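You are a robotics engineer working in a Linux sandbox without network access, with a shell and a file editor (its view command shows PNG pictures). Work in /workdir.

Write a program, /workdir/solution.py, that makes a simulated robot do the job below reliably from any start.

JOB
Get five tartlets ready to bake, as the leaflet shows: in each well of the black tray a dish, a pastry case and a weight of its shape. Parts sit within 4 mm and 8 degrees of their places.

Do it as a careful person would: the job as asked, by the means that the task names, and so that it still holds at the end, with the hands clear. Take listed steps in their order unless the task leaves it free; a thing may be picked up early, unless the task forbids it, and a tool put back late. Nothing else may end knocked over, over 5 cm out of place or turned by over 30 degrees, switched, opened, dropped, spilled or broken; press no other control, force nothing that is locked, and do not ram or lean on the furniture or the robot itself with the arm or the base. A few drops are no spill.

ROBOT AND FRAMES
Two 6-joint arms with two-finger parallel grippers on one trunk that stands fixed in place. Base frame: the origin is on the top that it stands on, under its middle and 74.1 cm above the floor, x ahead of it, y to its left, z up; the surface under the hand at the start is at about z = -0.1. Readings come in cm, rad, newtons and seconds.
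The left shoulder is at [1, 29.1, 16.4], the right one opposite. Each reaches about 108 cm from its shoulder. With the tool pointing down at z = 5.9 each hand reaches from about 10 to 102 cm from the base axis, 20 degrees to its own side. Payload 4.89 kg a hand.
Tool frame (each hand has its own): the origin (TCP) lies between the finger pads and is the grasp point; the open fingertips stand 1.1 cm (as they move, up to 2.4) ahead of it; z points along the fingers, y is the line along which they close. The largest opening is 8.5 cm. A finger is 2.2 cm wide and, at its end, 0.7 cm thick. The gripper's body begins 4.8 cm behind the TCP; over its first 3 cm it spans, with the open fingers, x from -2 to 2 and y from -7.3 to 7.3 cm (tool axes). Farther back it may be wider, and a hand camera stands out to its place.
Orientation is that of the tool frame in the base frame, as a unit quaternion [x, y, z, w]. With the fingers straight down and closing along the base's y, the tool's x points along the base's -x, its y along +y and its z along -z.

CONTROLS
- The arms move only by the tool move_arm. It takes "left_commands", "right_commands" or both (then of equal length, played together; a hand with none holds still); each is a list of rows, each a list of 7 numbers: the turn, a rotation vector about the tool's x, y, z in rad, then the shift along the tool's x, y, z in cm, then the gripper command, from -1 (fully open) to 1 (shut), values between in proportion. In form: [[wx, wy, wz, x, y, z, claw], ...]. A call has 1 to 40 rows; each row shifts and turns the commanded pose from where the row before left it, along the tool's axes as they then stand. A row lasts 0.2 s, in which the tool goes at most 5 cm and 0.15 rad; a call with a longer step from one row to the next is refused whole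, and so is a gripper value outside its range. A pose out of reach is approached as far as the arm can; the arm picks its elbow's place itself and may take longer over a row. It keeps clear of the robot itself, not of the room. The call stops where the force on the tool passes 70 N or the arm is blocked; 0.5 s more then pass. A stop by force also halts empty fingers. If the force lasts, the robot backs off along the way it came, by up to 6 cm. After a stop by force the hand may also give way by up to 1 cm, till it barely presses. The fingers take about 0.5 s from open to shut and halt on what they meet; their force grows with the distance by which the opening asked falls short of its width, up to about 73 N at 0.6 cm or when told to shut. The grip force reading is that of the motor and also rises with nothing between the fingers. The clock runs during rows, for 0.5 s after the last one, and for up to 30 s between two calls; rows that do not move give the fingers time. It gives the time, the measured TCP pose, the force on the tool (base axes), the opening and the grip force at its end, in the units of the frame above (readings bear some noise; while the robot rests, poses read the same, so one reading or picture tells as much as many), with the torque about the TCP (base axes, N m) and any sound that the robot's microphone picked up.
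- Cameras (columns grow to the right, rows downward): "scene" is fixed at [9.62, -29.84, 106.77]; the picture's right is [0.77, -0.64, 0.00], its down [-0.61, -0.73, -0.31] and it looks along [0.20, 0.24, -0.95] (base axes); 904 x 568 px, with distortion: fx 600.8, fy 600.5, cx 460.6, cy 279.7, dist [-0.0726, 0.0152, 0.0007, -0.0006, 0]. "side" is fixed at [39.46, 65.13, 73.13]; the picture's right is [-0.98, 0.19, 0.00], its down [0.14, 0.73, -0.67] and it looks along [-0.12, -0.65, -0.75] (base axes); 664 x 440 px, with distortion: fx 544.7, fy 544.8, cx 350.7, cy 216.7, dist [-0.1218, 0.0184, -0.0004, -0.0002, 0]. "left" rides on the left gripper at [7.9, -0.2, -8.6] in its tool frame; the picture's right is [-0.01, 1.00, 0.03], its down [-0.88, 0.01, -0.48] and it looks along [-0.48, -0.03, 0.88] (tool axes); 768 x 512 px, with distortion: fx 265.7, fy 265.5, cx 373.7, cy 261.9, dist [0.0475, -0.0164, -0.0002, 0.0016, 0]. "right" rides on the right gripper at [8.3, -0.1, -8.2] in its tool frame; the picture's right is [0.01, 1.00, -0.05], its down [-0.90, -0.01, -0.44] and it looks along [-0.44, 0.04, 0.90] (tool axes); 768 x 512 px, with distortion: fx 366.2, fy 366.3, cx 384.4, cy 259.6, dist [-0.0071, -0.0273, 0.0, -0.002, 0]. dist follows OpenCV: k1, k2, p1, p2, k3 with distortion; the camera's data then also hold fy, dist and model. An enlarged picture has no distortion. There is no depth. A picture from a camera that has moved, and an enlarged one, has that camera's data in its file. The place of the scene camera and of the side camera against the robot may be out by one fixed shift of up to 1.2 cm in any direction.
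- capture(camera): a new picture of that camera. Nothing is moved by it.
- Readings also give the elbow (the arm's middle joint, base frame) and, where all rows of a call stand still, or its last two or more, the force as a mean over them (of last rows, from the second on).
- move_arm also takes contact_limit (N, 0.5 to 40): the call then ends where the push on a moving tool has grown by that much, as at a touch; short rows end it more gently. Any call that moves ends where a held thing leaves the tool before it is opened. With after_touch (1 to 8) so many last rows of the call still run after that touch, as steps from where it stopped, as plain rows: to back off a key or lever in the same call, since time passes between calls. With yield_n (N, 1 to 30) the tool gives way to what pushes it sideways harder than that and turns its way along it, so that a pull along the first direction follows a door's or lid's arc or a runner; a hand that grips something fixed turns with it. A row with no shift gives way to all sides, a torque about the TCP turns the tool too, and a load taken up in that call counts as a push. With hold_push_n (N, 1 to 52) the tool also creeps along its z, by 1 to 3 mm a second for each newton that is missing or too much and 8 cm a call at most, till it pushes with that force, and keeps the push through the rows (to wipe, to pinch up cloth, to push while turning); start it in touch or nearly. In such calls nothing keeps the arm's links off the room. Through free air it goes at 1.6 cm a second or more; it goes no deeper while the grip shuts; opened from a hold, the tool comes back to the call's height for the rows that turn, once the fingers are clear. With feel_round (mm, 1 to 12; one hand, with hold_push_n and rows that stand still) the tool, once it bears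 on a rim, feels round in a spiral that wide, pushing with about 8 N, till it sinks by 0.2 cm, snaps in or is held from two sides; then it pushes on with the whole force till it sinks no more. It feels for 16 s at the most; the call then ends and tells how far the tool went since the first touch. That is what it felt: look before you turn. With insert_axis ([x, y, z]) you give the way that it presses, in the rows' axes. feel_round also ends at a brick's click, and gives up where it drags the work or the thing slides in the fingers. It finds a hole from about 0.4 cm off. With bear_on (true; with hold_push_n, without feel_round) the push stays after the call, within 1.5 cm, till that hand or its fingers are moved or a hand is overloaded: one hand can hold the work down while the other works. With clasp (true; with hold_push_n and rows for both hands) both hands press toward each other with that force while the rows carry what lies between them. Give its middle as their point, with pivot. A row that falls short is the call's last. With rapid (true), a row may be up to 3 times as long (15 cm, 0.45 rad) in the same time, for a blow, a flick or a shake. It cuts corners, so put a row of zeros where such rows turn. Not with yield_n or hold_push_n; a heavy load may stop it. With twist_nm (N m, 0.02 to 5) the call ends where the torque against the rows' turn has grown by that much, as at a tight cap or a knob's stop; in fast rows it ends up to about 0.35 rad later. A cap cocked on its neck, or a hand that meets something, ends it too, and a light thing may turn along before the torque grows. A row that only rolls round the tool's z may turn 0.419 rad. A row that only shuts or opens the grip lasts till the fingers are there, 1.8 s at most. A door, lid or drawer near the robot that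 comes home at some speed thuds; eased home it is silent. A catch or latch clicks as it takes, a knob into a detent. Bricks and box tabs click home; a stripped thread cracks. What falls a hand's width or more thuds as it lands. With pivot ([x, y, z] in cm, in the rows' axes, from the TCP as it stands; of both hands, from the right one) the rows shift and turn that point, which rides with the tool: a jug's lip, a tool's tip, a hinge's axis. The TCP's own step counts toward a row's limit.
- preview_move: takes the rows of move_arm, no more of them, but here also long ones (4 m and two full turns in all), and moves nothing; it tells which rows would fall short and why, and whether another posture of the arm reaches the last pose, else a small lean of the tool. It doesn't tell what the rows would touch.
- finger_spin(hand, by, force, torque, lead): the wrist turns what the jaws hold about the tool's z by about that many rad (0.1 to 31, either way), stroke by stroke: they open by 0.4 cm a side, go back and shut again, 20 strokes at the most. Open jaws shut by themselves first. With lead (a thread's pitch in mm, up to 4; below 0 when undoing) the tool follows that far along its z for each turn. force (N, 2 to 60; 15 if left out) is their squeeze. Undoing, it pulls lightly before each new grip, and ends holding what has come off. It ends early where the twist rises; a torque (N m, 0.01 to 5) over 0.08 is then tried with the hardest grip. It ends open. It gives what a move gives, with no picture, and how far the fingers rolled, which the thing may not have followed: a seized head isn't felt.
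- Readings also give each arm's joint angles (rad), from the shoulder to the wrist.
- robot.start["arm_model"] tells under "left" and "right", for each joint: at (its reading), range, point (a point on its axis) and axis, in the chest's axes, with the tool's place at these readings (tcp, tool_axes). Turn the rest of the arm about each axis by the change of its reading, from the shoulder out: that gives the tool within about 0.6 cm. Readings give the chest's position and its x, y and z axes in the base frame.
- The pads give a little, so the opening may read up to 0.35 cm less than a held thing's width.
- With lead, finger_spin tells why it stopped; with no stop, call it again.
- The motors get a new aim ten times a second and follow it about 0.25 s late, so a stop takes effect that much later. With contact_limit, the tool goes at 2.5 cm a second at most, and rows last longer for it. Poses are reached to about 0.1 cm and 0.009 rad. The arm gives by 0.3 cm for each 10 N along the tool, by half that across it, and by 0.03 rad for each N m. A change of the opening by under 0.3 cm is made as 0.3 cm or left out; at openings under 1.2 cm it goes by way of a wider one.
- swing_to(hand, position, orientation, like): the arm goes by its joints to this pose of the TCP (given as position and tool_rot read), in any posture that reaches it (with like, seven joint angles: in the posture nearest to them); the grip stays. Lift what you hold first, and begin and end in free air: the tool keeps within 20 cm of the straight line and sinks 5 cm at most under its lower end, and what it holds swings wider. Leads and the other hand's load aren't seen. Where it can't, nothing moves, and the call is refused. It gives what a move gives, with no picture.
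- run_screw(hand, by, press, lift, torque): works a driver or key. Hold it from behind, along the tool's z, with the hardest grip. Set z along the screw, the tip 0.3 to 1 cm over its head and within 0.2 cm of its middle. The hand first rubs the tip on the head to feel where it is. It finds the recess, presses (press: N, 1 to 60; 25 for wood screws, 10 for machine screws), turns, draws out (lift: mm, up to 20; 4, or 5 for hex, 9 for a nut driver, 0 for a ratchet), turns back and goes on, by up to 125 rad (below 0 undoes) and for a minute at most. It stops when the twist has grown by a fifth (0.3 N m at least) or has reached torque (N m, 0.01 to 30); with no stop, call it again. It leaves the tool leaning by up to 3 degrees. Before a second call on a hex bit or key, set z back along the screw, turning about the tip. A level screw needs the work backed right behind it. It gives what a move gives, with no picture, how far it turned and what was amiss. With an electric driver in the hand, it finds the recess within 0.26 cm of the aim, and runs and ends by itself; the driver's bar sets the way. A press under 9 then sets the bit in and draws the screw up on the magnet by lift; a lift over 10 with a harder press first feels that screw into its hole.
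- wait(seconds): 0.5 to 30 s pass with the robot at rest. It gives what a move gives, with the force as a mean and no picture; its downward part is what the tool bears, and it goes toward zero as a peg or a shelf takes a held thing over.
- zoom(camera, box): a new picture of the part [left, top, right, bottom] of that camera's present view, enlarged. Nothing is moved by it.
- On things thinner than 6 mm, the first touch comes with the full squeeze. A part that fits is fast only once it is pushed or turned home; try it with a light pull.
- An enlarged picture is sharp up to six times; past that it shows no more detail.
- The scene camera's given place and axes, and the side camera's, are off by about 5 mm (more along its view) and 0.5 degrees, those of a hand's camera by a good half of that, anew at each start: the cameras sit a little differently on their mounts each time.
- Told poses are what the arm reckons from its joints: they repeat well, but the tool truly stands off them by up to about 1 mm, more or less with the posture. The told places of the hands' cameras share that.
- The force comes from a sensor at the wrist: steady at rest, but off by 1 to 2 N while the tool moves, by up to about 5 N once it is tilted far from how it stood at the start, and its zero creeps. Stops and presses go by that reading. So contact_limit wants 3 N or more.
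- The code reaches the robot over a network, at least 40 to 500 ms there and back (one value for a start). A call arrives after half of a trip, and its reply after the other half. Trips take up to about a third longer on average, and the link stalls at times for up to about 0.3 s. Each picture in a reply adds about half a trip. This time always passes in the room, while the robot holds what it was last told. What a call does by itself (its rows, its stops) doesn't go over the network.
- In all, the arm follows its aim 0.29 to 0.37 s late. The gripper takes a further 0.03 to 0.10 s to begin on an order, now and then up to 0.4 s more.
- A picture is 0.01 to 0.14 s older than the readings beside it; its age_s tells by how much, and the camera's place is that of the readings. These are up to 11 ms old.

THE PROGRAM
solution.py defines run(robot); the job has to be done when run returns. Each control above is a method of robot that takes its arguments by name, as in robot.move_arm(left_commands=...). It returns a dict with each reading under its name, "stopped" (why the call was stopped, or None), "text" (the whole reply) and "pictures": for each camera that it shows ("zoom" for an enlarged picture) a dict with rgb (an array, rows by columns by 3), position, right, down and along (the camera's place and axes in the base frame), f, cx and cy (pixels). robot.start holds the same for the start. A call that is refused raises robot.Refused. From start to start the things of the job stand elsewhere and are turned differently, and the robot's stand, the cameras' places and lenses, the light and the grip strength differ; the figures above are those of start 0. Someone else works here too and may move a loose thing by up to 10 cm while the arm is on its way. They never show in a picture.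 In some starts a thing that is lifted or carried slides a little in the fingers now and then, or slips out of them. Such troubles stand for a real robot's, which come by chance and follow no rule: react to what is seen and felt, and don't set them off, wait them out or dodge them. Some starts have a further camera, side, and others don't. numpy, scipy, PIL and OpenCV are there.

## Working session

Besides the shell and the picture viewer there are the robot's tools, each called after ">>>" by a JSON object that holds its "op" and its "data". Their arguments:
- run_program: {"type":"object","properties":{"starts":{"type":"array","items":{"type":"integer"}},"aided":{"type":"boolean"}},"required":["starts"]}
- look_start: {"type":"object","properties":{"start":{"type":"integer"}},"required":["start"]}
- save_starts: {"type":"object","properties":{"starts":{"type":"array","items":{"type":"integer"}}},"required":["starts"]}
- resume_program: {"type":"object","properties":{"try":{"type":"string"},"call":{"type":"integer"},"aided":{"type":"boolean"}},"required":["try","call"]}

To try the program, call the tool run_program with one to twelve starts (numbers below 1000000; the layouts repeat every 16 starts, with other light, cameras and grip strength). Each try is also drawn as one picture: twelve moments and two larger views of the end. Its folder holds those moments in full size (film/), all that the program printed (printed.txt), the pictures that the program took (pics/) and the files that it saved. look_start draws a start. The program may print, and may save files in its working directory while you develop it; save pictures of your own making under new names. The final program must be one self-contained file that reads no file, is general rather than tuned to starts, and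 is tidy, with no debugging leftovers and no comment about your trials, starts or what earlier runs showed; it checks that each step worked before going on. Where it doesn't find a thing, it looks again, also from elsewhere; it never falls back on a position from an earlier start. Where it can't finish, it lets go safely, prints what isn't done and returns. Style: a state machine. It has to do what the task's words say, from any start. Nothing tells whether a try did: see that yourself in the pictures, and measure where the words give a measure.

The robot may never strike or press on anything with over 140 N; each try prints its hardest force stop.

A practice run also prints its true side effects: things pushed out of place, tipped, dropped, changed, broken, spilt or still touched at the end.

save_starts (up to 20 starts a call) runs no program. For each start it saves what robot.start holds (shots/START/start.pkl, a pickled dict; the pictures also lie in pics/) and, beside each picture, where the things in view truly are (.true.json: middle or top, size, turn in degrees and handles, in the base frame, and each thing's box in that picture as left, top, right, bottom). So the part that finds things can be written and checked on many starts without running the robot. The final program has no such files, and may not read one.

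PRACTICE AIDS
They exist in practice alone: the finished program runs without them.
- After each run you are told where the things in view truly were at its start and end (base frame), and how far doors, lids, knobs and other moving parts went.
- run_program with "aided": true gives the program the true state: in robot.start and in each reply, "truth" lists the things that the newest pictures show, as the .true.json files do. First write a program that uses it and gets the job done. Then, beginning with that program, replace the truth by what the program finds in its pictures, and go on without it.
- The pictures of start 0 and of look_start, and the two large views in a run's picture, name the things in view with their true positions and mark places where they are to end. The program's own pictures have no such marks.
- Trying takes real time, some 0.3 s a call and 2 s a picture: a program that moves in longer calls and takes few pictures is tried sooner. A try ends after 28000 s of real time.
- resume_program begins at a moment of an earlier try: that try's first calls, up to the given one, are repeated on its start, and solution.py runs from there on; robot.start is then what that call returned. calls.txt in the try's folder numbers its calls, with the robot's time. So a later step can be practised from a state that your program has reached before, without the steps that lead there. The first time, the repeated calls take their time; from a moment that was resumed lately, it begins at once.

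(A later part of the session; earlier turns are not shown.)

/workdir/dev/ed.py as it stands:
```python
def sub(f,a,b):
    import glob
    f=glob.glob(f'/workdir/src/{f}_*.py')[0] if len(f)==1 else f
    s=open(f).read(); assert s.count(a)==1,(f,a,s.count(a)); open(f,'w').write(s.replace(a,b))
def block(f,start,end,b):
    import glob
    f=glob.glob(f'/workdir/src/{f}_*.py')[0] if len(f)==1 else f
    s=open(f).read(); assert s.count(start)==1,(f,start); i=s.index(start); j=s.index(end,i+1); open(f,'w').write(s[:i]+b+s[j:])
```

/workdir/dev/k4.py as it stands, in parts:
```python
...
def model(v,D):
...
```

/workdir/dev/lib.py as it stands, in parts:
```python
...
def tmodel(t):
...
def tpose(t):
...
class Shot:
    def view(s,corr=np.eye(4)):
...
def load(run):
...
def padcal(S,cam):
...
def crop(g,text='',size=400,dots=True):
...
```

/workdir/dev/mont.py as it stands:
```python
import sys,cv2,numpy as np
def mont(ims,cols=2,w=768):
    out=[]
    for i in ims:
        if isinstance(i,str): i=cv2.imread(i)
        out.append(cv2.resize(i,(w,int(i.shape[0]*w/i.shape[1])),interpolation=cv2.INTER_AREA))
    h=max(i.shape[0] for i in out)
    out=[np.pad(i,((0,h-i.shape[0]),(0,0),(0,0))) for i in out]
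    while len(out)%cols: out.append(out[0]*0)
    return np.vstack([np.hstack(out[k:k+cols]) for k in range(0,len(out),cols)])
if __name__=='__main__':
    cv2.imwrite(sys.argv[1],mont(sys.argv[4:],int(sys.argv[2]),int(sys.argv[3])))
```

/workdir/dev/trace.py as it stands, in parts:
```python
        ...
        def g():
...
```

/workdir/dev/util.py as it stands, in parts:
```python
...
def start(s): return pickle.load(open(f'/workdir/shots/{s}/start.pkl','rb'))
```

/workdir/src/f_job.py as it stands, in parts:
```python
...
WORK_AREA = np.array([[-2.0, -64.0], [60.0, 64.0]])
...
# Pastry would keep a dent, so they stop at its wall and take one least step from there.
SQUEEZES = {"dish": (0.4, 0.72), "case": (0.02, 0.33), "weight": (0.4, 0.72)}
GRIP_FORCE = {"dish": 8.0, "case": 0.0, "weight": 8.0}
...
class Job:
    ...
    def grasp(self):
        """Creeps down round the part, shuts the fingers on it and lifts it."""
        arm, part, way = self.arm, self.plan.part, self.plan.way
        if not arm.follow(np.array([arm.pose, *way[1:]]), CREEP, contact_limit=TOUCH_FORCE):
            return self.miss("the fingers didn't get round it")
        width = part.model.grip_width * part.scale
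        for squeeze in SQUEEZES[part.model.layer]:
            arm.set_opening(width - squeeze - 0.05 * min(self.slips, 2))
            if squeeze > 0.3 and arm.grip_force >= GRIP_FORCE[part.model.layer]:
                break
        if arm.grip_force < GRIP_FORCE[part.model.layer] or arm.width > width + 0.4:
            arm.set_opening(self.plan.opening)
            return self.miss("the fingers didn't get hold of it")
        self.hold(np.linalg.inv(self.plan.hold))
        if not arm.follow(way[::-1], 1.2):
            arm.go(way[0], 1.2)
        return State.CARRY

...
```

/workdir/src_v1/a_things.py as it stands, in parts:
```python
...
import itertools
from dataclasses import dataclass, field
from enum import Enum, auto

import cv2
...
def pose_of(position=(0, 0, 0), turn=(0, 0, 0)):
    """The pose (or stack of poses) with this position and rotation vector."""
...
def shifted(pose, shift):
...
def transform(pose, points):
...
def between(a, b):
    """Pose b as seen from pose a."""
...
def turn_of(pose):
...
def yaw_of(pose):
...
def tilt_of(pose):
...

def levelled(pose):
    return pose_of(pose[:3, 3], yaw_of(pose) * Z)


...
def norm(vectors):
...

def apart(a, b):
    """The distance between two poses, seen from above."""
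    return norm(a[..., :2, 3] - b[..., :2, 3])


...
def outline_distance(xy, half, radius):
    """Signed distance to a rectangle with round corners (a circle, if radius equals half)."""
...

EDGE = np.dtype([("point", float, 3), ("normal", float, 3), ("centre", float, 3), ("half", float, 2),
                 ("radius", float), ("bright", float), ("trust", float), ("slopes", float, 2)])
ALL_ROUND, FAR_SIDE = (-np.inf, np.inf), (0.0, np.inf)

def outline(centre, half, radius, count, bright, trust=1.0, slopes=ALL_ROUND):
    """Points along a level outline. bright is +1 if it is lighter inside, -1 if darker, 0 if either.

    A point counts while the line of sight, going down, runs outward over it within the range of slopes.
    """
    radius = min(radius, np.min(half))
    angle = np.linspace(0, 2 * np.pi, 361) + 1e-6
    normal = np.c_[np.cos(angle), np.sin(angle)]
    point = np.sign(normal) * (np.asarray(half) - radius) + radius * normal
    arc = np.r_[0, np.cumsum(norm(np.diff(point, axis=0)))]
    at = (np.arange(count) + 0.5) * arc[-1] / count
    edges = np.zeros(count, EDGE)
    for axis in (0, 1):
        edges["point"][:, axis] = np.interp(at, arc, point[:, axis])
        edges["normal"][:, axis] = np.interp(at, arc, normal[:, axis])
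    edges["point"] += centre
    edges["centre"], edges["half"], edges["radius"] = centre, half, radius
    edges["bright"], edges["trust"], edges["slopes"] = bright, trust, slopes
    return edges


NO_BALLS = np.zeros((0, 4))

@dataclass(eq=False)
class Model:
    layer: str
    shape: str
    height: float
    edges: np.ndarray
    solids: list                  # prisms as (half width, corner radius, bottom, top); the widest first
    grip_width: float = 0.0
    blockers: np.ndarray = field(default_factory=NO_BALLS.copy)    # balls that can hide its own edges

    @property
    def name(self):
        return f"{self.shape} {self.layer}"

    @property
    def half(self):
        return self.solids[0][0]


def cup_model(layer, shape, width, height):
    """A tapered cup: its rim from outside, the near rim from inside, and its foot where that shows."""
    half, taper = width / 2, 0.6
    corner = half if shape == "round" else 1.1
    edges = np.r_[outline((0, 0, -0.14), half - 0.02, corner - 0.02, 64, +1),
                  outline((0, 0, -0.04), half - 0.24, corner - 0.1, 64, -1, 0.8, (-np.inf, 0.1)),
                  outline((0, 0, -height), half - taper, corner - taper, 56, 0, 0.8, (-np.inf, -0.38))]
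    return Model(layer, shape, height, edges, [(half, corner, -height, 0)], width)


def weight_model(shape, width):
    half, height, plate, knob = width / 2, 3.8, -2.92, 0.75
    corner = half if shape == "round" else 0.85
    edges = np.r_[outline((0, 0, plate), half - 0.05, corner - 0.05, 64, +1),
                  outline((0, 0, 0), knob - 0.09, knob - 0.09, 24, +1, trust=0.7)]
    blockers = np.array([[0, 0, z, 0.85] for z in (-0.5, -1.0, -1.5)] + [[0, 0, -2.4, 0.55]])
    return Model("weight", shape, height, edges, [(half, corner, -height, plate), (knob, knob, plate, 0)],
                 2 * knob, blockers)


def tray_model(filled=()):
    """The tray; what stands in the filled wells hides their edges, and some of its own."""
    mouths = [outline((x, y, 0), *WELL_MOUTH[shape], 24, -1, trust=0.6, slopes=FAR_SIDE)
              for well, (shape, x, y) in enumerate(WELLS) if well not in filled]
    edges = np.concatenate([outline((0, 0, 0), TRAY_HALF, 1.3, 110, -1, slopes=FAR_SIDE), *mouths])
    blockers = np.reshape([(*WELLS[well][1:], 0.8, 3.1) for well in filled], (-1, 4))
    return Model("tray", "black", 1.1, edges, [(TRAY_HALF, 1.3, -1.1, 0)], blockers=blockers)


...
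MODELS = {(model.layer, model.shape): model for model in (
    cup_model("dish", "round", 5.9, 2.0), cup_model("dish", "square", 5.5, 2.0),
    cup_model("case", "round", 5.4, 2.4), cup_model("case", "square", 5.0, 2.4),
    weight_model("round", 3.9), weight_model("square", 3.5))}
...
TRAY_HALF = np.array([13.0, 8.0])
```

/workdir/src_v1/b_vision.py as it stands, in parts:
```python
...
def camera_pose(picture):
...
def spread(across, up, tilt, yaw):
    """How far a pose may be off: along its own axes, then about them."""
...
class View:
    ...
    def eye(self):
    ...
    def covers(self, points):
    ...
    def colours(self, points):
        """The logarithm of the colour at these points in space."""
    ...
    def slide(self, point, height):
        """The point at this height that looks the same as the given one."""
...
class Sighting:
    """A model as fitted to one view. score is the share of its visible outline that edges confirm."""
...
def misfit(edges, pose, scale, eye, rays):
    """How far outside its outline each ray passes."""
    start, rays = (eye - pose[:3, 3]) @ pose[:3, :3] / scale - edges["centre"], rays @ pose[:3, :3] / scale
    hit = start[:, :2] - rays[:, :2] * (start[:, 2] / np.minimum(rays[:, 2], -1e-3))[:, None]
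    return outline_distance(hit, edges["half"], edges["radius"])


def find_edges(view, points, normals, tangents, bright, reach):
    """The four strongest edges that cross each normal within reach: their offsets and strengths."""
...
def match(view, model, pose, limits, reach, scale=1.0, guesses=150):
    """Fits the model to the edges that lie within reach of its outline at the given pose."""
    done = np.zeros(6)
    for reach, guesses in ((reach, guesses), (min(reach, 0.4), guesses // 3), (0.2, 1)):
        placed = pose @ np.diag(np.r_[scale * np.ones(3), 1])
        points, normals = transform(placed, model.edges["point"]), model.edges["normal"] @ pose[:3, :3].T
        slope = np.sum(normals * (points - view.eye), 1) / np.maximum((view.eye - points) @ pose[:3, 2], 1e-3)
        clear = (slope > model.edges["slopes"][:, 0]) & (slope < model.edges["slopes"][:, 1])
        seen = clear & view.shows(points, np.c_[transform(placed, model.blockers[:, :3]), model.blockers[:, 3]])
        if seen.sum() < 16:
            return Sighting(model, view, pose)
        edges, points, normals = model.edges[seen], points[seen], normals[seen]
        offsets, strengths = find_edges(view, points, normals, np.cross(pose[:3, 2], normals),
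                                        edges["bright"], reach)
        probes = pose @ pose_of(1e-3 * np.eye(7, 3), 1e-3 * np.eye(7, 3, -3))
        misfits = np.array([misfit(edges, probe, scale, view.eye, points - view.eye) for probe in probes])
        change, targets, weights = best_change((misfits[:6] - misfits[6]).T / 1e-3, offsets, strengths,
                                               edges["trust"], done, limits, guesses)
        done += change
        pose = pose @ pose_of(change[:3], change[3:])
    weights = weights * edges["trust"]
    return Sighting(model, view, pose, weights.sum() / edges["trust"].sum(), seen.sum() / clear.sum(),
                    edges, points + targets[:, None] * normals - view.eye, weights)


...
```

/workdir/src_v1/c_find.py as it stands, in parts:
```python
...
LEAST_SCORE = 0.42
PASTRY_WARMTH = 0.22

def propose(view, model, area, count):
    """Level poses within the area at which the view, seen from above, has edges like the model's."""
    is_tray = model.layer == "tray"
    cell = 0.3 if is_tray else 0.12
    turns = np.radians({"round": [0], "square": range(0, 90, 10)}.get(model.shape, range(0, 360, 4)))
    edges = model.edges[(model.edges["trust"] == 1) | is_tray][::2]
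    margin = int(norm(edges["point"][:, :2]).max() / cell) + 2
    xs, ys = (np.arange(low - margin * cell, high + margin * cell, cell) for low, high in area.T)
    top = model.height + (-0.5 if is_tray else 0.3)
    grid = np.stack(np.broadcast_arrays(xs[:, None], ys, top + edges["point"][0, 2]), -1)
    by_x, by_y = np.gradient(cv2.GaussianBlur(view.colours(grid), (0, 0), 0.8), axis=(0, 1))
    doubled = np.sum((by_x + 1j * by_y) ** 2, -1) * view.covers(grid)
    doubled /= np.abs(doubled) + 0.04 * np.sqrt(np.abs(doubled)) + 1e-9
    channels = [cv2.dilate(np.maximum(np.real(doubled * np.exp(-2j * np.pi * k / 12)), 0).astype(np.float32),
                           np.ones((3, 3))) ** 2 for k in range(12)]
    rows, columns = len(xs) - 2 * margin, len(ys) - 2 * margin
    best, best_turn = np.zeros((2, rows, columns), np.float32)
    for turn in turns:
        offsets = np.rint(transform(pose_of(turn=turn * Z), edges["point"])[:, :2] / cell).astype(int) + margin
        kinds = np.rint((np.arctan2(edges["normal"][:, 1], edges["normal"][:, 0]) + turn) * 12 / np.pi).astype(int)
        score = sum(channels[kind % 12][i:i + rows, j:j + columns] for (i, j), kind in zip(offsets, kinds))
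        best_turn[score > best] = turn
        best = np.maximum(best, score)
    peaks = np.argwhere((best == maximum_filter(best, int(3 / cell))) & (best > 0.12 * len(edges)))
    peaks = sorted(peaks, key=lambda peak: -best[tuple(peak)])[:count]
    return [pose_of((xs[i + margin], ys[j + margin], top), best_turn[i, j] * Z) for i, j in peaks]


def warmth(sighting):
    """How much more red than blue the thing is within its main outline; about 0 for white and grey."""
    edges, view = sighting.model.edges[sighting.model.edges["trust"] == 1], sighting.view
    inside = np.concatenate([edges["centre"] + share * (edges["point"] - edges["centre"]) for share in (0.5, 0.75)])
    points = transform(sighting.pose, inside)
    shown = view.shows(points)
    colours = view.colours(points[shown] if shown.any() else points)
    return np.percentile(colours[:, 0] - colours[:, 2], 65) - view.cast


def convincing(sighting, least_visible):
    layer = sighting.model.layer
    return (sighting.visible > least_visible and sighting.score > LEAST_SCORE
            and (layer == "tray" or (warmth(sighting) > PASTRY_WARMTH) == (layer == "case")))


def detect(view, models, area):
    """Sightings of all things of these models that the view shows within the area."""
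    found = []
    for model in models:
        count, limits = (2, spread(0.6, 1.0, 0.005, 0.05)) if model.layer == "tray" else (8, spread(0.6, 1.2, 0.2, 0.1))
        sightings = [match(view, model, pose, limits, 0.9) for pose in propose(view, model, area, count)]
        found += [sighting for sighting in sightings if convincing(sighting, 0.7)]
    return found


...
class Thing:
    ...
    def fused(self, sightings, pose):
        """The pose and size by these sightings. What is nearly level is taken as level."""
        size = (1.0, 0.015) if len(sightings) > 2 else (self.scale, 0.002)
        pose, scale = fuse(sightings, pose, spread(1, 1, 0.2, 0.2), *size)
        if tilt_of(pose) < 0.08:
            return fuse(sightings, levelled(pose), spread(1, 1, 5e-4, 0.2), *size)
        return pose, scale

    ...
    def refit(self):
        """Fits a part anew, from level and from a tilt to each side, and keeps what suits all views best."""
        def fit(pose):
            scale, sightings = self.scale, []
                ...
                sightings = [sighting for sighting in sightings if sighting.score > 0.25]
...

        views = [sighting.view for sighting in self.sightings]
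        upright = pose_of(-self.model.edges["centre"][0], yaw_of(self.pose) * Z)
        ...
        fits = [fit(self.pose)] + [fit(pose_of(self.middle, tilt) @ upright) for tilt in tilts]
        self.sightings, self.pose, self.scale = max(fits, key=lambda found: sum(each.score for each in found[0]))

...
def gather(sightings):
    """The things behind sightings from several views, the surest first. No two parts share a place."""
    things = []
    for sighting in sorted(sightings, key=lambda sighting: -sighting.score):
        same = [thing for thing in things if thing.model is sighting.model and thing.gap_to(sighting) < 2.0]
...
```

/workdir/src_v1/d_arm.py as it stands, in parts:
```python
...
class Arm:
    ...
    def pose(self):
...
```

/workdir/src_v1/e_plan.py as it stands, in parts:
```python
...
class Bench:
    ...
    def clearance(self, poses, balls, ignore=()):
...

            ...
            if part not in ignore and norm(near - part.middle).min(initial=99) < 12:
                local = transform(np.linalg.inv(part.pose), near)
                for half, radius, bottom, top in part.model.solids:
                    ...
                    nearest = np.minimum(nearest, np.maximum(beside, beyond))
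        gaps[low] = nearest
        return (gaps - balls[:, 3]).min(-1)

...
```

```bash
cd /workdir/dev; python3 - <<'E'
from ed import *
sub('f','"case": (0.02, 0.33)','"case": (0.05, 0.36)')
sub('f','0.05 * min(self.slips, 2)','0.03 * min(self.slips, 2)')
E
rm -rf ../src_v2; cp -r ../src ../src_v2; python3 - <<'E'
from ed import *
sub('a','''def apart(a, b):''','''def dot(a, b):
    return np.einsum("...i,...i", a, b)


def apart(a, b):''')
block('a','EDGE = np.dtype','ALL_ROUND, FAR','''EDGE = np.dtype([("point", float, 3), ("normal", float, 3), ("facing", float, 3), ("centre", float, 3),
                 ("half", float, 3), ("radius", float), ("bright", float), ("trust", float), ("slopes", float, 2)])
''')
sub('a','''    edges["centre"], edges["half"], edges["radius"] = centre, half, radius
    edges["bright"], edges["trust"], edges["slopes"] = bright, trust, slopes
    return edges
''','''    edges["centre"], edges["half"], edges["radius"] = centre, np.r_[half * np.ones(2), np.inf], radius
    edges["facing"], edges["bright"], edges["trust"], edges["slopes"] = Z, bright, trust, slopes
    return edges


def strokes(points, tangents, eye, trust):
    """Points on edges that run any way in space, each as a piece of a wide circle that faces the eye."""
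    normals = np.cross(tangents, eye - points)
    edges = np.zeros(len(points), EDGE)
    edges["point"], edges["normal"] = points, normals / norm(normals)[:, None]
    edges["facing"], edges["trust"], edges["slopes"] = np.cross(edges["normal"], tangents), trust, ALL_ROUND
    edges["centre"], edges["half"], edges["radius"] = points - 50 * edges["normal"], 50, 50
    return edges[norm(normals) > 0.35 * norm(eye - points)]
''')
block('a','    solids: list   ','def cup_model','''    solids: list                  # as (half width, corner radius, bottom, top, taper); the widest first
    grip_width: float = 0.0
    blockers: np.ndarray = field(default_factory=NO_BALLS.copy)    # balls that can hide its own edges
    wall: float = 99.0

    @property
    def name(self):
        return f"{self.shape} {self.layer}"

    @property
    def half(self):
        return self.solids[0][0]

    @cached_property
    def rings(self):
        """The top and bottom outline of each solid."""
        return [(outline((0, 0, top), half, corner, int(24 * half), 0),
                 outline((0, 0, bottom), half - taper, corner - taper, int(24 * half), 0))
                for half, corner, bottom, top, taper in self.solids]

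    @cached_property
    def hull(self):
        return np.concatenate([ring["point"] for pair in self.rings for ring in pair])

    def distance(self, points):
        """About how far these points, given in its own frame, are from it."""
        gaps = []
        for half, corner, bottom, top, taper in self.solids:
            beside = outline_distance(points[..., :2], half, corner)
            beside += taper * np.clip((top - points[..., 2]) / (top - bottom), 0, 1)
            gaps.append(np.max([beside, -beside - self.wall, points[..., 2] - top, bottom - points[..., 2]], 0))
        return np.min(gaps, 0)

    def seen_from(self, eye):
        """The model with the edges that show from any place, which is given in its own frame."""
        found = []
        for top, bottom in self.rings:
            sides = top["point"] - bottom["point"]
            tangents = np.cross(Z, top["normal"])
            front = dot(np.cross(tangents, sides), eye - top["point"]) > 0
            for ring, up in ((top, 1), (bottom, -1)):
                end_shows = up * (eye - ring["point"][0])[2] > 0
                shows = front | end_shows
                found.append(strokes(ring["point"][shows], tangents[shows], eye, 1 - 0.5 * (front & end_shows)[shows]))
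            for i in np.flatnonzero(front != np.roll(front, 1)):
                points = np.linspace(bottom["point"][i], top["point"][i], int(norm(sides[i]) / 0.2) + 2)[1:-1]
                found.append(strokes(points, sides[i] / norm(sides[i]), eye, 1))
        edges = np.concatenate(found)
        on_the_way = edges["point"] + np.arange(0.2, 4, 0.3)[:, None, None] * eye / norm(eye)
        return replace(self, edges=edges[self.distance(on_the_way).min(0) > -0.04], blockers=NO_BALLS)


''')
sub('a','[(half, corner, -height, 0)], width)','[(half, corner, -height, 0, taper)], width, wall=0.25)')
sub('a','''    return Model("weight", shape, height, edges, [(half, corner, -height, plate), (knob, knob, plate, 0)],
                 2 * knob, blockers)''','''    solids = [(half, corner, -height, plate, 0.0), (0.45, 0.45, plate, -1.5, 0.0), (knob, knob, -1.5, 0, 0.0)]
    return Model("weight", shape, height, edges, solids, 2 * knob, blockers)''')
sub('a','[(TRAY_HALF, 1.3, -1.1, 0)]','[(TRAY_HALF, 1.3, -1.1, 0, 0)]')
sub('a','from dataclasses import dataclass, field\nfrom enum import Enum, auto\n','from dataclasses import dataclass, field, replace\nfrom enum import Enum, auto\nfrom functools import cached_property\n')
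sub('a','''def levelled(pose):''','''def stands(pose):
    """Whether a part is more or less upright."""
    return pose[2, 2] > 0.8


def levelled(pose):''')
sub('b','''    hit = start[:, :2] - rays[:, :2] * (start[:, 2] / np.minimum(rays[:, 2], -1e-3))[:, None]
    return outline_distance(hit, edges["half"], edges["radius"])''','''    depth = dot(start, edges["facing"]) / np.minimum(dot(rays, edges["facing"]), -1e-3)
    return outline_distance(start - rays * depth[:, None], edges["half"], edges["radius"])''')
block('b','        placed = pose @ np.diag','        probes = pose @','''        placed = pose @ np.diag(np.r_[scale * np.ones(3), 1])
        shown = model if stands(pose) or not model.solids else model.seen_from(between(pose, view.pose)[:3, 3])
        edges = shown.edges
        points, normals = transform(placed, edges["point"]), edges["normal"] @ pose[:3, :3].T
        slope = dot(normals, points - view.eye) / np.maximum((view.eye - points) @ pose[:3, 2], 1e-3)
        clear = (slope > edges["slopes"][:, 0]) & (slope < edges["slopes"][:, 1])
        seen = clear & view.shows(points, np.c_[transform(placed, shown.blockers[:, :3]), shown.blockers[:, 3]])
        if seen.sum() < 16:
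            return Sighting(model, view, pose)
        edges, points, normals = edges[seen], points[seen], normals[seen]
        offsets, strengths = find_edges(view, points, normals, np.cross(edges["facing"] @ pose[:3, :3].T, normals),
                                        edges["bright"], reach)
''')
block('e','                local = transform(np.linalg.inv(part.pose), near)','        gaps[low] = nearest','''                local = transform(np.linalg.inv(part.pose), near) / part.scale
                nearest = np.minimum(nearest, part.model.distance(local))
''')
E
cat > w0.py <<'E'
from lib import *
ims=[]
for run,calls in (('014_start61',(156,180,226,245)),('014_start62',(134,168,192,212))):
    L,S=load(run); cal={c:padcal(S,c) for c in('left','right')}; C=[]
    for s in S:
        if s.tag in('carry','check','approach'):
            for t in s.truth:
                if 'weight' in t['name'] and t['tilt']==0 and t['centre'][0]>37:
                    P=tpose(t); cp=camera_pose(s.pic); d=cp[:3,3]-P[:3,3]; loc=-d@cp[:3,:3]; px=loc[:2]/loc[2]*s.pic['f']+[s.pic['cx'],s.pic['cy']]
                    if 90<px[0]<680 and 80<px[1]<430: C.append((norm(d[:2])/norm(d)**2*s.pic['f'],s,t))
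    for sh in('round','square'):
      for _,s,t in sorted([c for c in C if sh in c[2]['name']],key=lambda c:-c[0])[:1]:
        v=s.view(cal[s.cam][0]); m=tmodel(t); g=match(v,m,tpose(t),spread(.3,.05,.002,.03),.6); ims.append(crop(g,'',380,False))
        g.edges=m.seen_from(between(g.pose,v.pose)[:3,3]).edges; g.weights=g.edges['trust']*(g.edges['trust']==1); ims.append(crop(g,'',380))
cv2.imwrite('a.png',mont(ims,4,380))
E
python3 w0.py
```

```text
(no output)
```

View /workdir/dev/a.png

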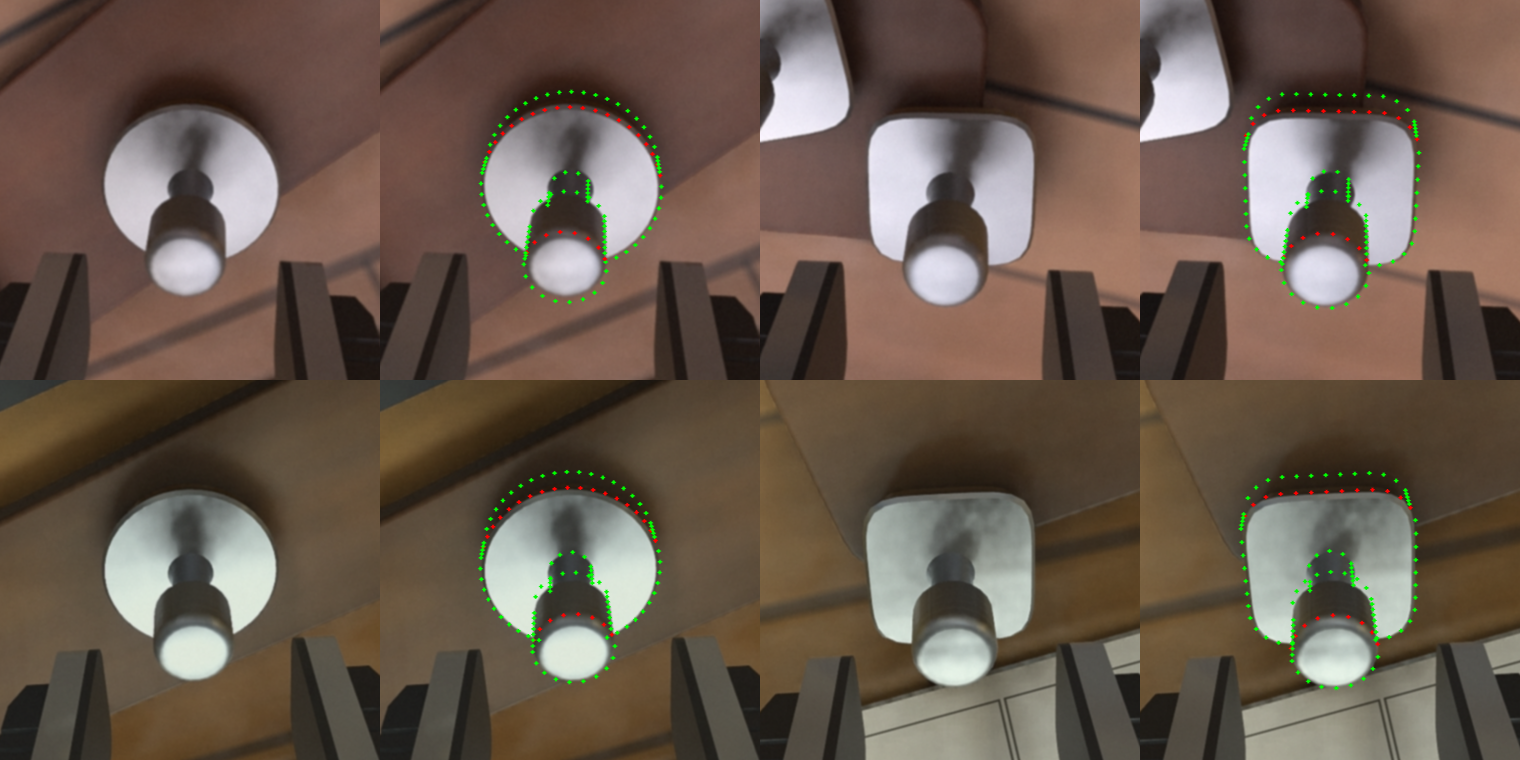

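```bash
cd /workdir/dev; export OMP_NUM_THREADS=1 OPENBLAS_NUM_THREADS=1; python3 - <<'E'
from ed import *
sub('a','solids = [(half, corner, -height, plate, 0.0), (0.45, 0.45, plate, -1.5, 0.0), (knob, knob, -1.5, 0, 0.0)]','solids = [(half, corner, -height, plate, 0.2), (0.47, 0.47, plate, -1.3, 0.0), (knob, knob, -1.3, 0, 0.0)]')
block('c','def propose(','def warmth(','''def template(model, attitude):
    """The pose at which the model is sought in this attitude, and its edges then as seen from above."""
    if stands(attitude):
        edges = model.edges[(model.edges["trust"] == 1) | (model.layer == "tray")]
    else:
        edges = model.seen_from(35 * attitude[2, :3]).edges
        edges = edges[edges["trust"] == 1]
    pose = shifted(attitude, -transform(attitude, model.edges["centre"][:1])[0])
    normals = edges["normal"][::2] @ attitude[:3, :3].T
    return pose, transform(pose, edges["point"][::2])[:, :2], np.arctan2(normals[:, 1], normals[:, 0])


@lru_cache(maxsize=None)
def templates(model, fallen):
    if fallen:
        angles = itertools.product(range(0, 360, 12), (45, 68, 90, 112, 140, 175),
                                   (0, 30, 60) if model.shape == "square" else (0,))
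    else:
        angles = itertools.product({"round": [0], "square": range(0, 90, 10)}.get(model.shape, range(0, 360, 4)),
                                   [0], [0])
    turns = Rotation.from_euler("ZYZ", list(angles), degrees=True).as_rotvec()
    return [template(model, attitude) for attitude in pose_of(turn=turns)]


def propose(view, model, area, count, fallen):
    """Poses within the area at which the view, seen from above, has edges like the model's."""
    cell, ground = (0.3, -0.5) if model.layer == "tray" else (0.12, 0.3)
    margin = int(max(norm(points).max() for _, points, _ in templates(model, fallen)) / cell) + 2
    xs, ys = (np.arange(low - margin * cell, high + margin * cell, cell) for low, high in area.T)
    grid = np.stack(np.broadcast_arrays(xs[:, None], ys, ground + model.height + model.edges["centre"][0, 2]), -1)
    by_x, by_y = np.gradient(cv2.GaussianBlur(view.colours(grid), (0, 0), 0.8), axis=(0, 1))
    doubled = np.sum((by_x + 1j * by_y) ** 2, -1) * view.covers(grid)
    doubled /= np.abs(doubled) + 0.04 * np.sqrt(np.abs(doubled)) + 1e-9
    channels = [cv2.dilate(np.maximum(np.real(doubled * np.exp(-2j * np.pi * k / 12)), 0).astype(np.float32),
                           np.ones((3, 3))) ** 2 for k in range(12)]
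    rows, columns = len(xs) - 2 * margin, len(ys) - 2 * margin
    best, best_template = np.zeros((rows, columns), np.float32), np.zeros((rows, columns), int)
    for index, (_, points, angles) in enumerate(templates(model, fallen)):
        offsets, kinds = np.rint(points / cell).astype(int) + margin, np.rint(angles * 12 / np.pi).astype(int) % 12
        score = sum(channels[kind][i:i + rows, j:j + columns] for (i, j), kind in zip(offsets, kinds)) / len(points)
        best_template[score > best] = index
        best = np.maximum(best, score)
    peaks = np.argwhere((best == maximum_filter(best, int(3 / cell))) & (best > 0.12))
    poses = []
    for i, j in sorted(peaks, key=lambda peak: -best[tuple(peak)])[:count]:
        place = grid[i + margin, j + margin]
        toward_eye = np.cross(Z, view.eye - place) / norm(view.eye - place)
        poses.append(pose_of(place, fallen * toward_eye) @ templates(model, fallen)[best_template[i, j]][0])
    return poses


''')
block('c','def detect(','@dataclass(eq=False)\nclass Thing','''def detect(view, model, area, fallen=False):
    """Sightings of all things of this model that the view shows within the area, upright or fallen."""
    if model.layer == "tray":
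        count, limits = 2, spread(0.6, 1.0, 0.005, 0.05)
    else:
        count, limits = (12, spread(1.0, 1.0, 0.2, 0.2)) if fallen else (8, spread(0.6, 1.2, 0.2, 0.1))
    sightings = [match(view, model, pose, limits, 0.9) for pose in propose(view, model, area, count, fallen)]
    return [sighting for sighting in sightings if convincing(sighting, 0.7)]


''')
sub('a','from functools import cached_property','from functools import cached_property, lru_cache')
sub('c','if tilt_of(pose) < 0.08:','if stands(pose) and tilt_of(pose) < 0.08:')
E
cat > f0.py <<'E'
from lib import *
ims=[]
def tl(p): return np.degrees(np.arccos(p[2,2]))
for run,calls,m in (('013_start73',(104,107,110,113,116,129,132),MODELS['weight','round']),('012_start55',(273,276,287,290,293,296),MODELS['weight','round'])):
    L,S=load(run); cal={c:padcal(S,c) for c in('left','right')}
    for s in S:
        if s.i in calls:
            v=s.view(cal[s.cam][0]); v.cast=cal[s.cam][1]; t0=time.time()
            G=detect(v,m,np.clip(v.eye[:2]+[[-31,-32],[24,32]],*WORK_AREA),True); o=[]
            for g in sorted(G,key=lambda g:-g.score):
                c=transform(g.pose,np.array([[0,0,-1.9]]))[0]; t=min(s.truth,key=lambda t:norm(v.slide(c,t['centre'][2])-t['centre'])); d=norm(v.slide(c,t['centre'][2])-t['centre'])
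                hit=d<1.5 and t['tilt']>40
                o.append(f"{'*' if hit else t['name'].split()[-1][0] if d<3 else '?'}{g.score:.2f}/{tl(g.pose):.0f}"+(f"{c-t['centre']}" if hit else ''))
                if hit: ims+=[crop(g,f'{s.i} {g.score:.2f} {tl(g.pose):.0f}',300)]
            print(s.i,f'{time.time()-t0:.1f}s',*o)
cv2.imwrite('a.png',mont(ims,5,300))
E
python3 f0.py
```

```text
104 0.9s *0.59/111[ 0.02  0.27 -0.34]
107 0.8s *0.58/111[-0.02  0.17 -0.44] w0.57/142
110 0.8s w0.72/161 *0.56/111[-0.15 -0.19 -1.11] w0.52/141
113 0.7s *0.51/111[ 0.19 -0.07 -1.41] w0.50/166
116 0.7s w0.67/159 *0.51/108[-0.18 -0.23 -0.36] w0.49/24 w0.44/146 ?0.42/94 ?0.42/106
129 0.8s w0.72/155 w0.57/155 ?0.44/65
132 0.7s w0.64/150 *0.51/111[ 0.47 -0.5  -1.08]
273 0.8s *0.61/75[-0.05 -0.31 -0.69]
276 0.8s w0.70/151 w0.47/138
287 0.7s w0.44/137
290 0.8s w0.67/168 w0.64/155
293 0.7s w0.64/144
296 0.7s w0.71/162 w0.60/172
```

View /workdir/dev/a.png

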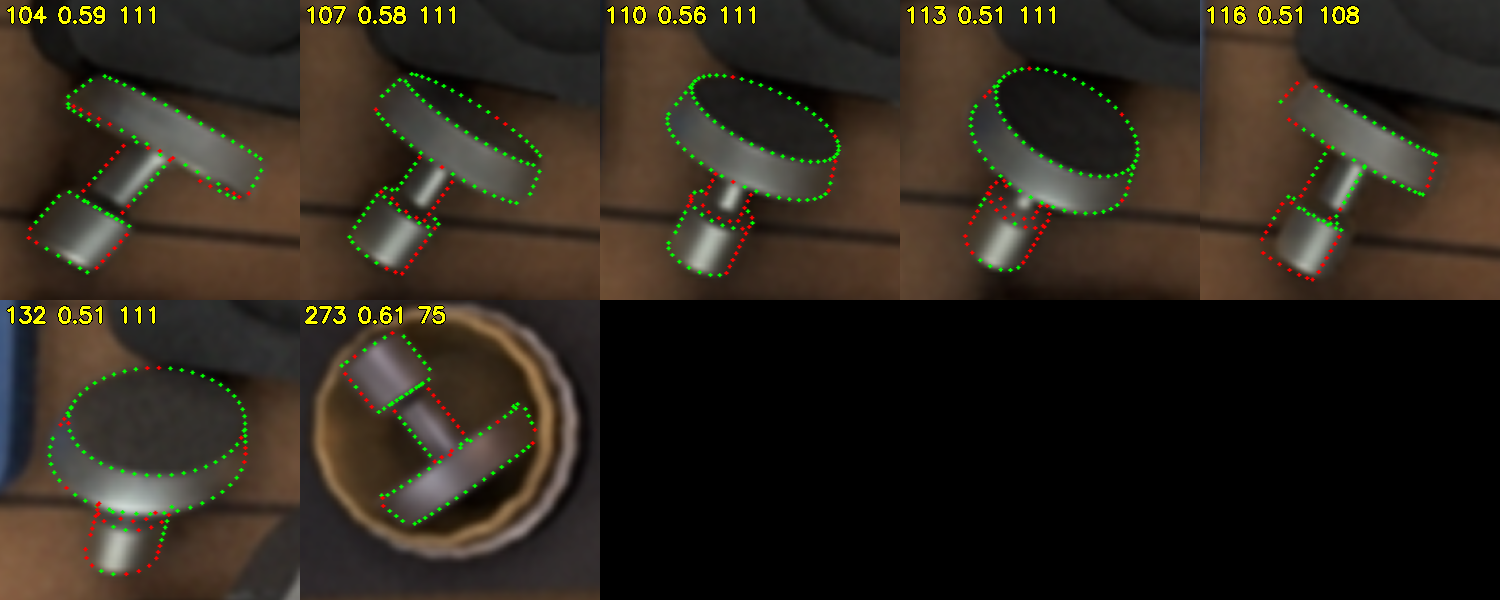

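```bash
cd /workdir/dev; export OMP_NUM_THREADS=1 OPENBLAS_NUM_THREADS=1; python3 - <<'E'
from ed import *
block('c','def convincing(','def detect(','''def convincing(sighting, least_visible):
    """Whether enough of the outline is confirmed, and the colour fits. Only pastry is warm from above."""
    if sighting.visible < least_visible or sighting.score < LEAST_SCORE:
        return False
    if sighting.model.layer == "case":
        return warmth(sighting) > PASTRY_WARMTH
    return sighting.model.layer == "tray" or not stands(sighting.pose) or warmth(sighting) < PASTRY_WARMTH


''')
block('c','        views = [sighting.view for','        self.sightings, self.pose, self.scale = max','''        views = [sighting.view for sighting in self.sightings[-6:]]
        from_middle, axis = pose_of(-self.model.edges["centre"][0]), self.pose[:3, 2]
        if stands(self.pose):
            tilts = [0 * Z] + [0.35 * (np.cos(angle) * X + np.sin(angle) * Y) for angle in np.arange(8) * np.pi / 4]
            attitudes = pose_of(turn=tilts) @ pose_of(turn=yaw_of(self.pose) * Z)
        else:
            tilts = np.outer((-0.6, -0.3, 0, 0.3, 0.6), np.cross(Z, axis))
            spins = np.outer((-0.5, 0, 0.5) if self.model.shape == "square" else (0,), Z)
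            attitudes = pose_of(turn=tilts)[:, None] @ pose_of(turn=turn_of(self.pose)) @ pose_of(turn=spins)
        fits = [fit(pose) for pose in (self.pose, *shifted(attitudes.reshape(-1, 4, 4), self.middle) @ from_middle)]
''')
sub('c','"""Fits a part anew, from level and from a tilt to each side, and keeps what suits all views best."""','"""Fits a part anew, from its pose and from other attitudes, and keeps what suits all views best."""')
sub('c','sorted(sightings, key=lambda sighting: -sighting.score)','sorted(sightings, key=lambda sighting: -sighting.score - 0.12 * stands(sighting.pose))')
E
cat > f1.py <<'E'
from lib import *
def tl(p): return np.degrees(np.arccos(p[2,2]))
TH=[]
for run,calls,m in (('013_start73',(104,107,110,113,116,129,132),MODELS['weight','round']),('012_start55',(273,276,287,290,293,296),MODELS['weight','round'])):
    L,S=load(run); cal={c:padcal(S,c) for c in('left','right')}; G=[]
    for s in S:
        if s.i in calls:
            v=s.view(cal[s.cam][0]); v.cast=cal[s.cam][1]; T=s.truth
            for f in (False,True): G+=detect(v,m,np.clip(v.eye[:2]+[[-31,-32],[24,32]],*WORK_AREA),f)
    for th in gather(G):
        e=th.evidence; t0=time.time(); th.refit(); c=transform(th.pose,np.array([[0,0,-1.9]]))[0]; t=min(T,key=lambda t:norm(c-t['centre']))
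        print(run,f'{e:.2f} {th.evidence:.2f} n{len(th.sightings)} tilt {tl(th.pose):.0f}',t['name'],t['tilt'],c-t['centre'],f'{time.time()-t0:.1f}s')
        if t['tilt']>40: TH.append(th)
for tp,st,kb,pl in itertools.product((0.1,0.2,0.3),(0.4,0.47),(-1.2,-1.3),(-2.92,-3.0)):
    m2=replace(m,solids=[(1.95,1.95,-3.8,pl,tp),(st,st,pl,kb,0),(.75,.75,kb,-0.05,0)])
    print((tp,st,kb,pl),np.array([np.mean([match(g.view,m2,th.pose,spread(.1,.1,.02,.02),.3).score for g in th.sightings]) for th in TH]),end='; ')
E
python3 f1.py
```

```text
013_start73 2.43 2.40 n5 tilt 0 round pastry weight 0 [ 0.12  0.12 -0.15] 1.1s
013_start73 2.39 2.36 n5 tilt 0 round pastry weight 0 [ 0.07  0.07 -0.25] 1.2s
013_start73 1.17 1.14 n6 tilt 111 round pastry weight 112 [-0.07  0.03 -0.13] 1.3s
013_start73 0.37 0.10 n4 tilt 0 square pastry weight 0 [ 0.18  0.09 -0.25] 0.8s
013_start73 0.24 0.13 n1 tilt 151 round pastry case 0 [ 0.17 -0.26 -1.24] 0.4s
013_start73 0.22 -0.10 n2 tilt 165 round pastry case 0 [-0.    1.04 -0.58] 0.3s
013_start73 0.20 0.12 n2 tilt 171 round pastry case 0 [ 0.06  0.12 -1.45] 0.4s
013_start73 0.14 0.15 n1 tilt 24 square pastry weight 22 [ 0.27 -0.67  1.03] 0.2s
013_start73 0.09 0.08 n1 tilt 65 square pastry weight 0 [10.57 -3.11 -1.33] 0.2s
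013_start73 0.07 0.08 n1 tilt 93 round pastry weight 0 [ 15.52 -13.44  -2.06] 0.2s
013_start73 0.07 0.06 n1 tilt 106 square pastry weight 0 [16.04 -5.69 -2.04] 0.2s
012_start55 2.40 2.34 n5 tilt 0 round pastry weight 0 [ 0.04  0.03 -0.09] 1.2s
012_start55 1.76 1.71 n4 tilt 0 round pastry weight 0 [ 0.11  0.01 -0.01] 0.9s
012_start55 0.98 0.98 n5 tilt 77 round pastry weight 77 [ 0.05  0.02 -0.13] 1.1s
012_start55 0.10 0.10 n1 tilt 109 square pastry case 0 [-1.4  -2.15  0.07] 0.2s
012_start55 0.09 0.13 n1 tilt 151 round pastry case 0 [0.08 0.38 1.23] 0.2s
012_start55 0.08 0.05 n1 tilt 77 round pastry weight 0 [9.49 5.98 0.61] 0.2s
012_start55 0.08 0.05 n1 tilt 0 square pastry weight 0 [-0.02  0.54 -0.85] 0.2s
(0.1, 0.4, -1.2, -2.92) [0.47 0.51]; (0.1, 0.4, -1.2, -3.0) [0.43 0.5 ]; (0.1, 0.4, -1.3, -2.92) [0.48 0.54]; (0.1, 0.4, -1.3, -3.0) [0.45 0.54]; (0.1, 0.47, -1.2, -2.92) [0.45 0.48]; (0.1, 0.47, -1.2, -3.0) [0.42 0.47]; (0.1, 0.47, -1.3, -2.92) [0.46 0.52]; (0.1, 0.47, -1.3, -3.0) [0.43 0.51]; (0.2, 0.4, -1.2, -2.92) [0.53 0.54]; (0.2, 0.4, -1.2, -3.0) [0.52 0.52]; (0.2, 0.4, -1.3, -2.92) [0.55 0.57]; (0.2, 0.4, -1.3, -3.0) [0.53 0.56]; (0.2, 0.47, -1.2, -2.92) [0.52 0.51]; (0.2, 0.47, -1.2, -3.0) [0.5  0.49]; (0.2, 0.47, -1.3, -2.92) [0.53 0.54]; (0.2, 0.47, -1.3, -3.0) [0.51 0.53]; (0.3, 0.4, -1.2, -2.92) [0.53 0.55]; (0.3, 0.4, -1.2, -3.0) [0.55 0.52]; (0.3, 0.4, -1.3, -2.92) [0.55 0.58]; (0.3, 0.4, -1.3, -3.0) [0.56 0.56]; (0.3, 0.47, -1.2, -2.92) [0.51 0.52]; (0.3, 0.47, -1.2, -3.0) [0.53 0.49]; (0.3, 0.47, -1.3, -2.92) [0.53 0.55]; (0.3, 0.47, -1.3, -3.0) [0.54 0.53]; 
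```

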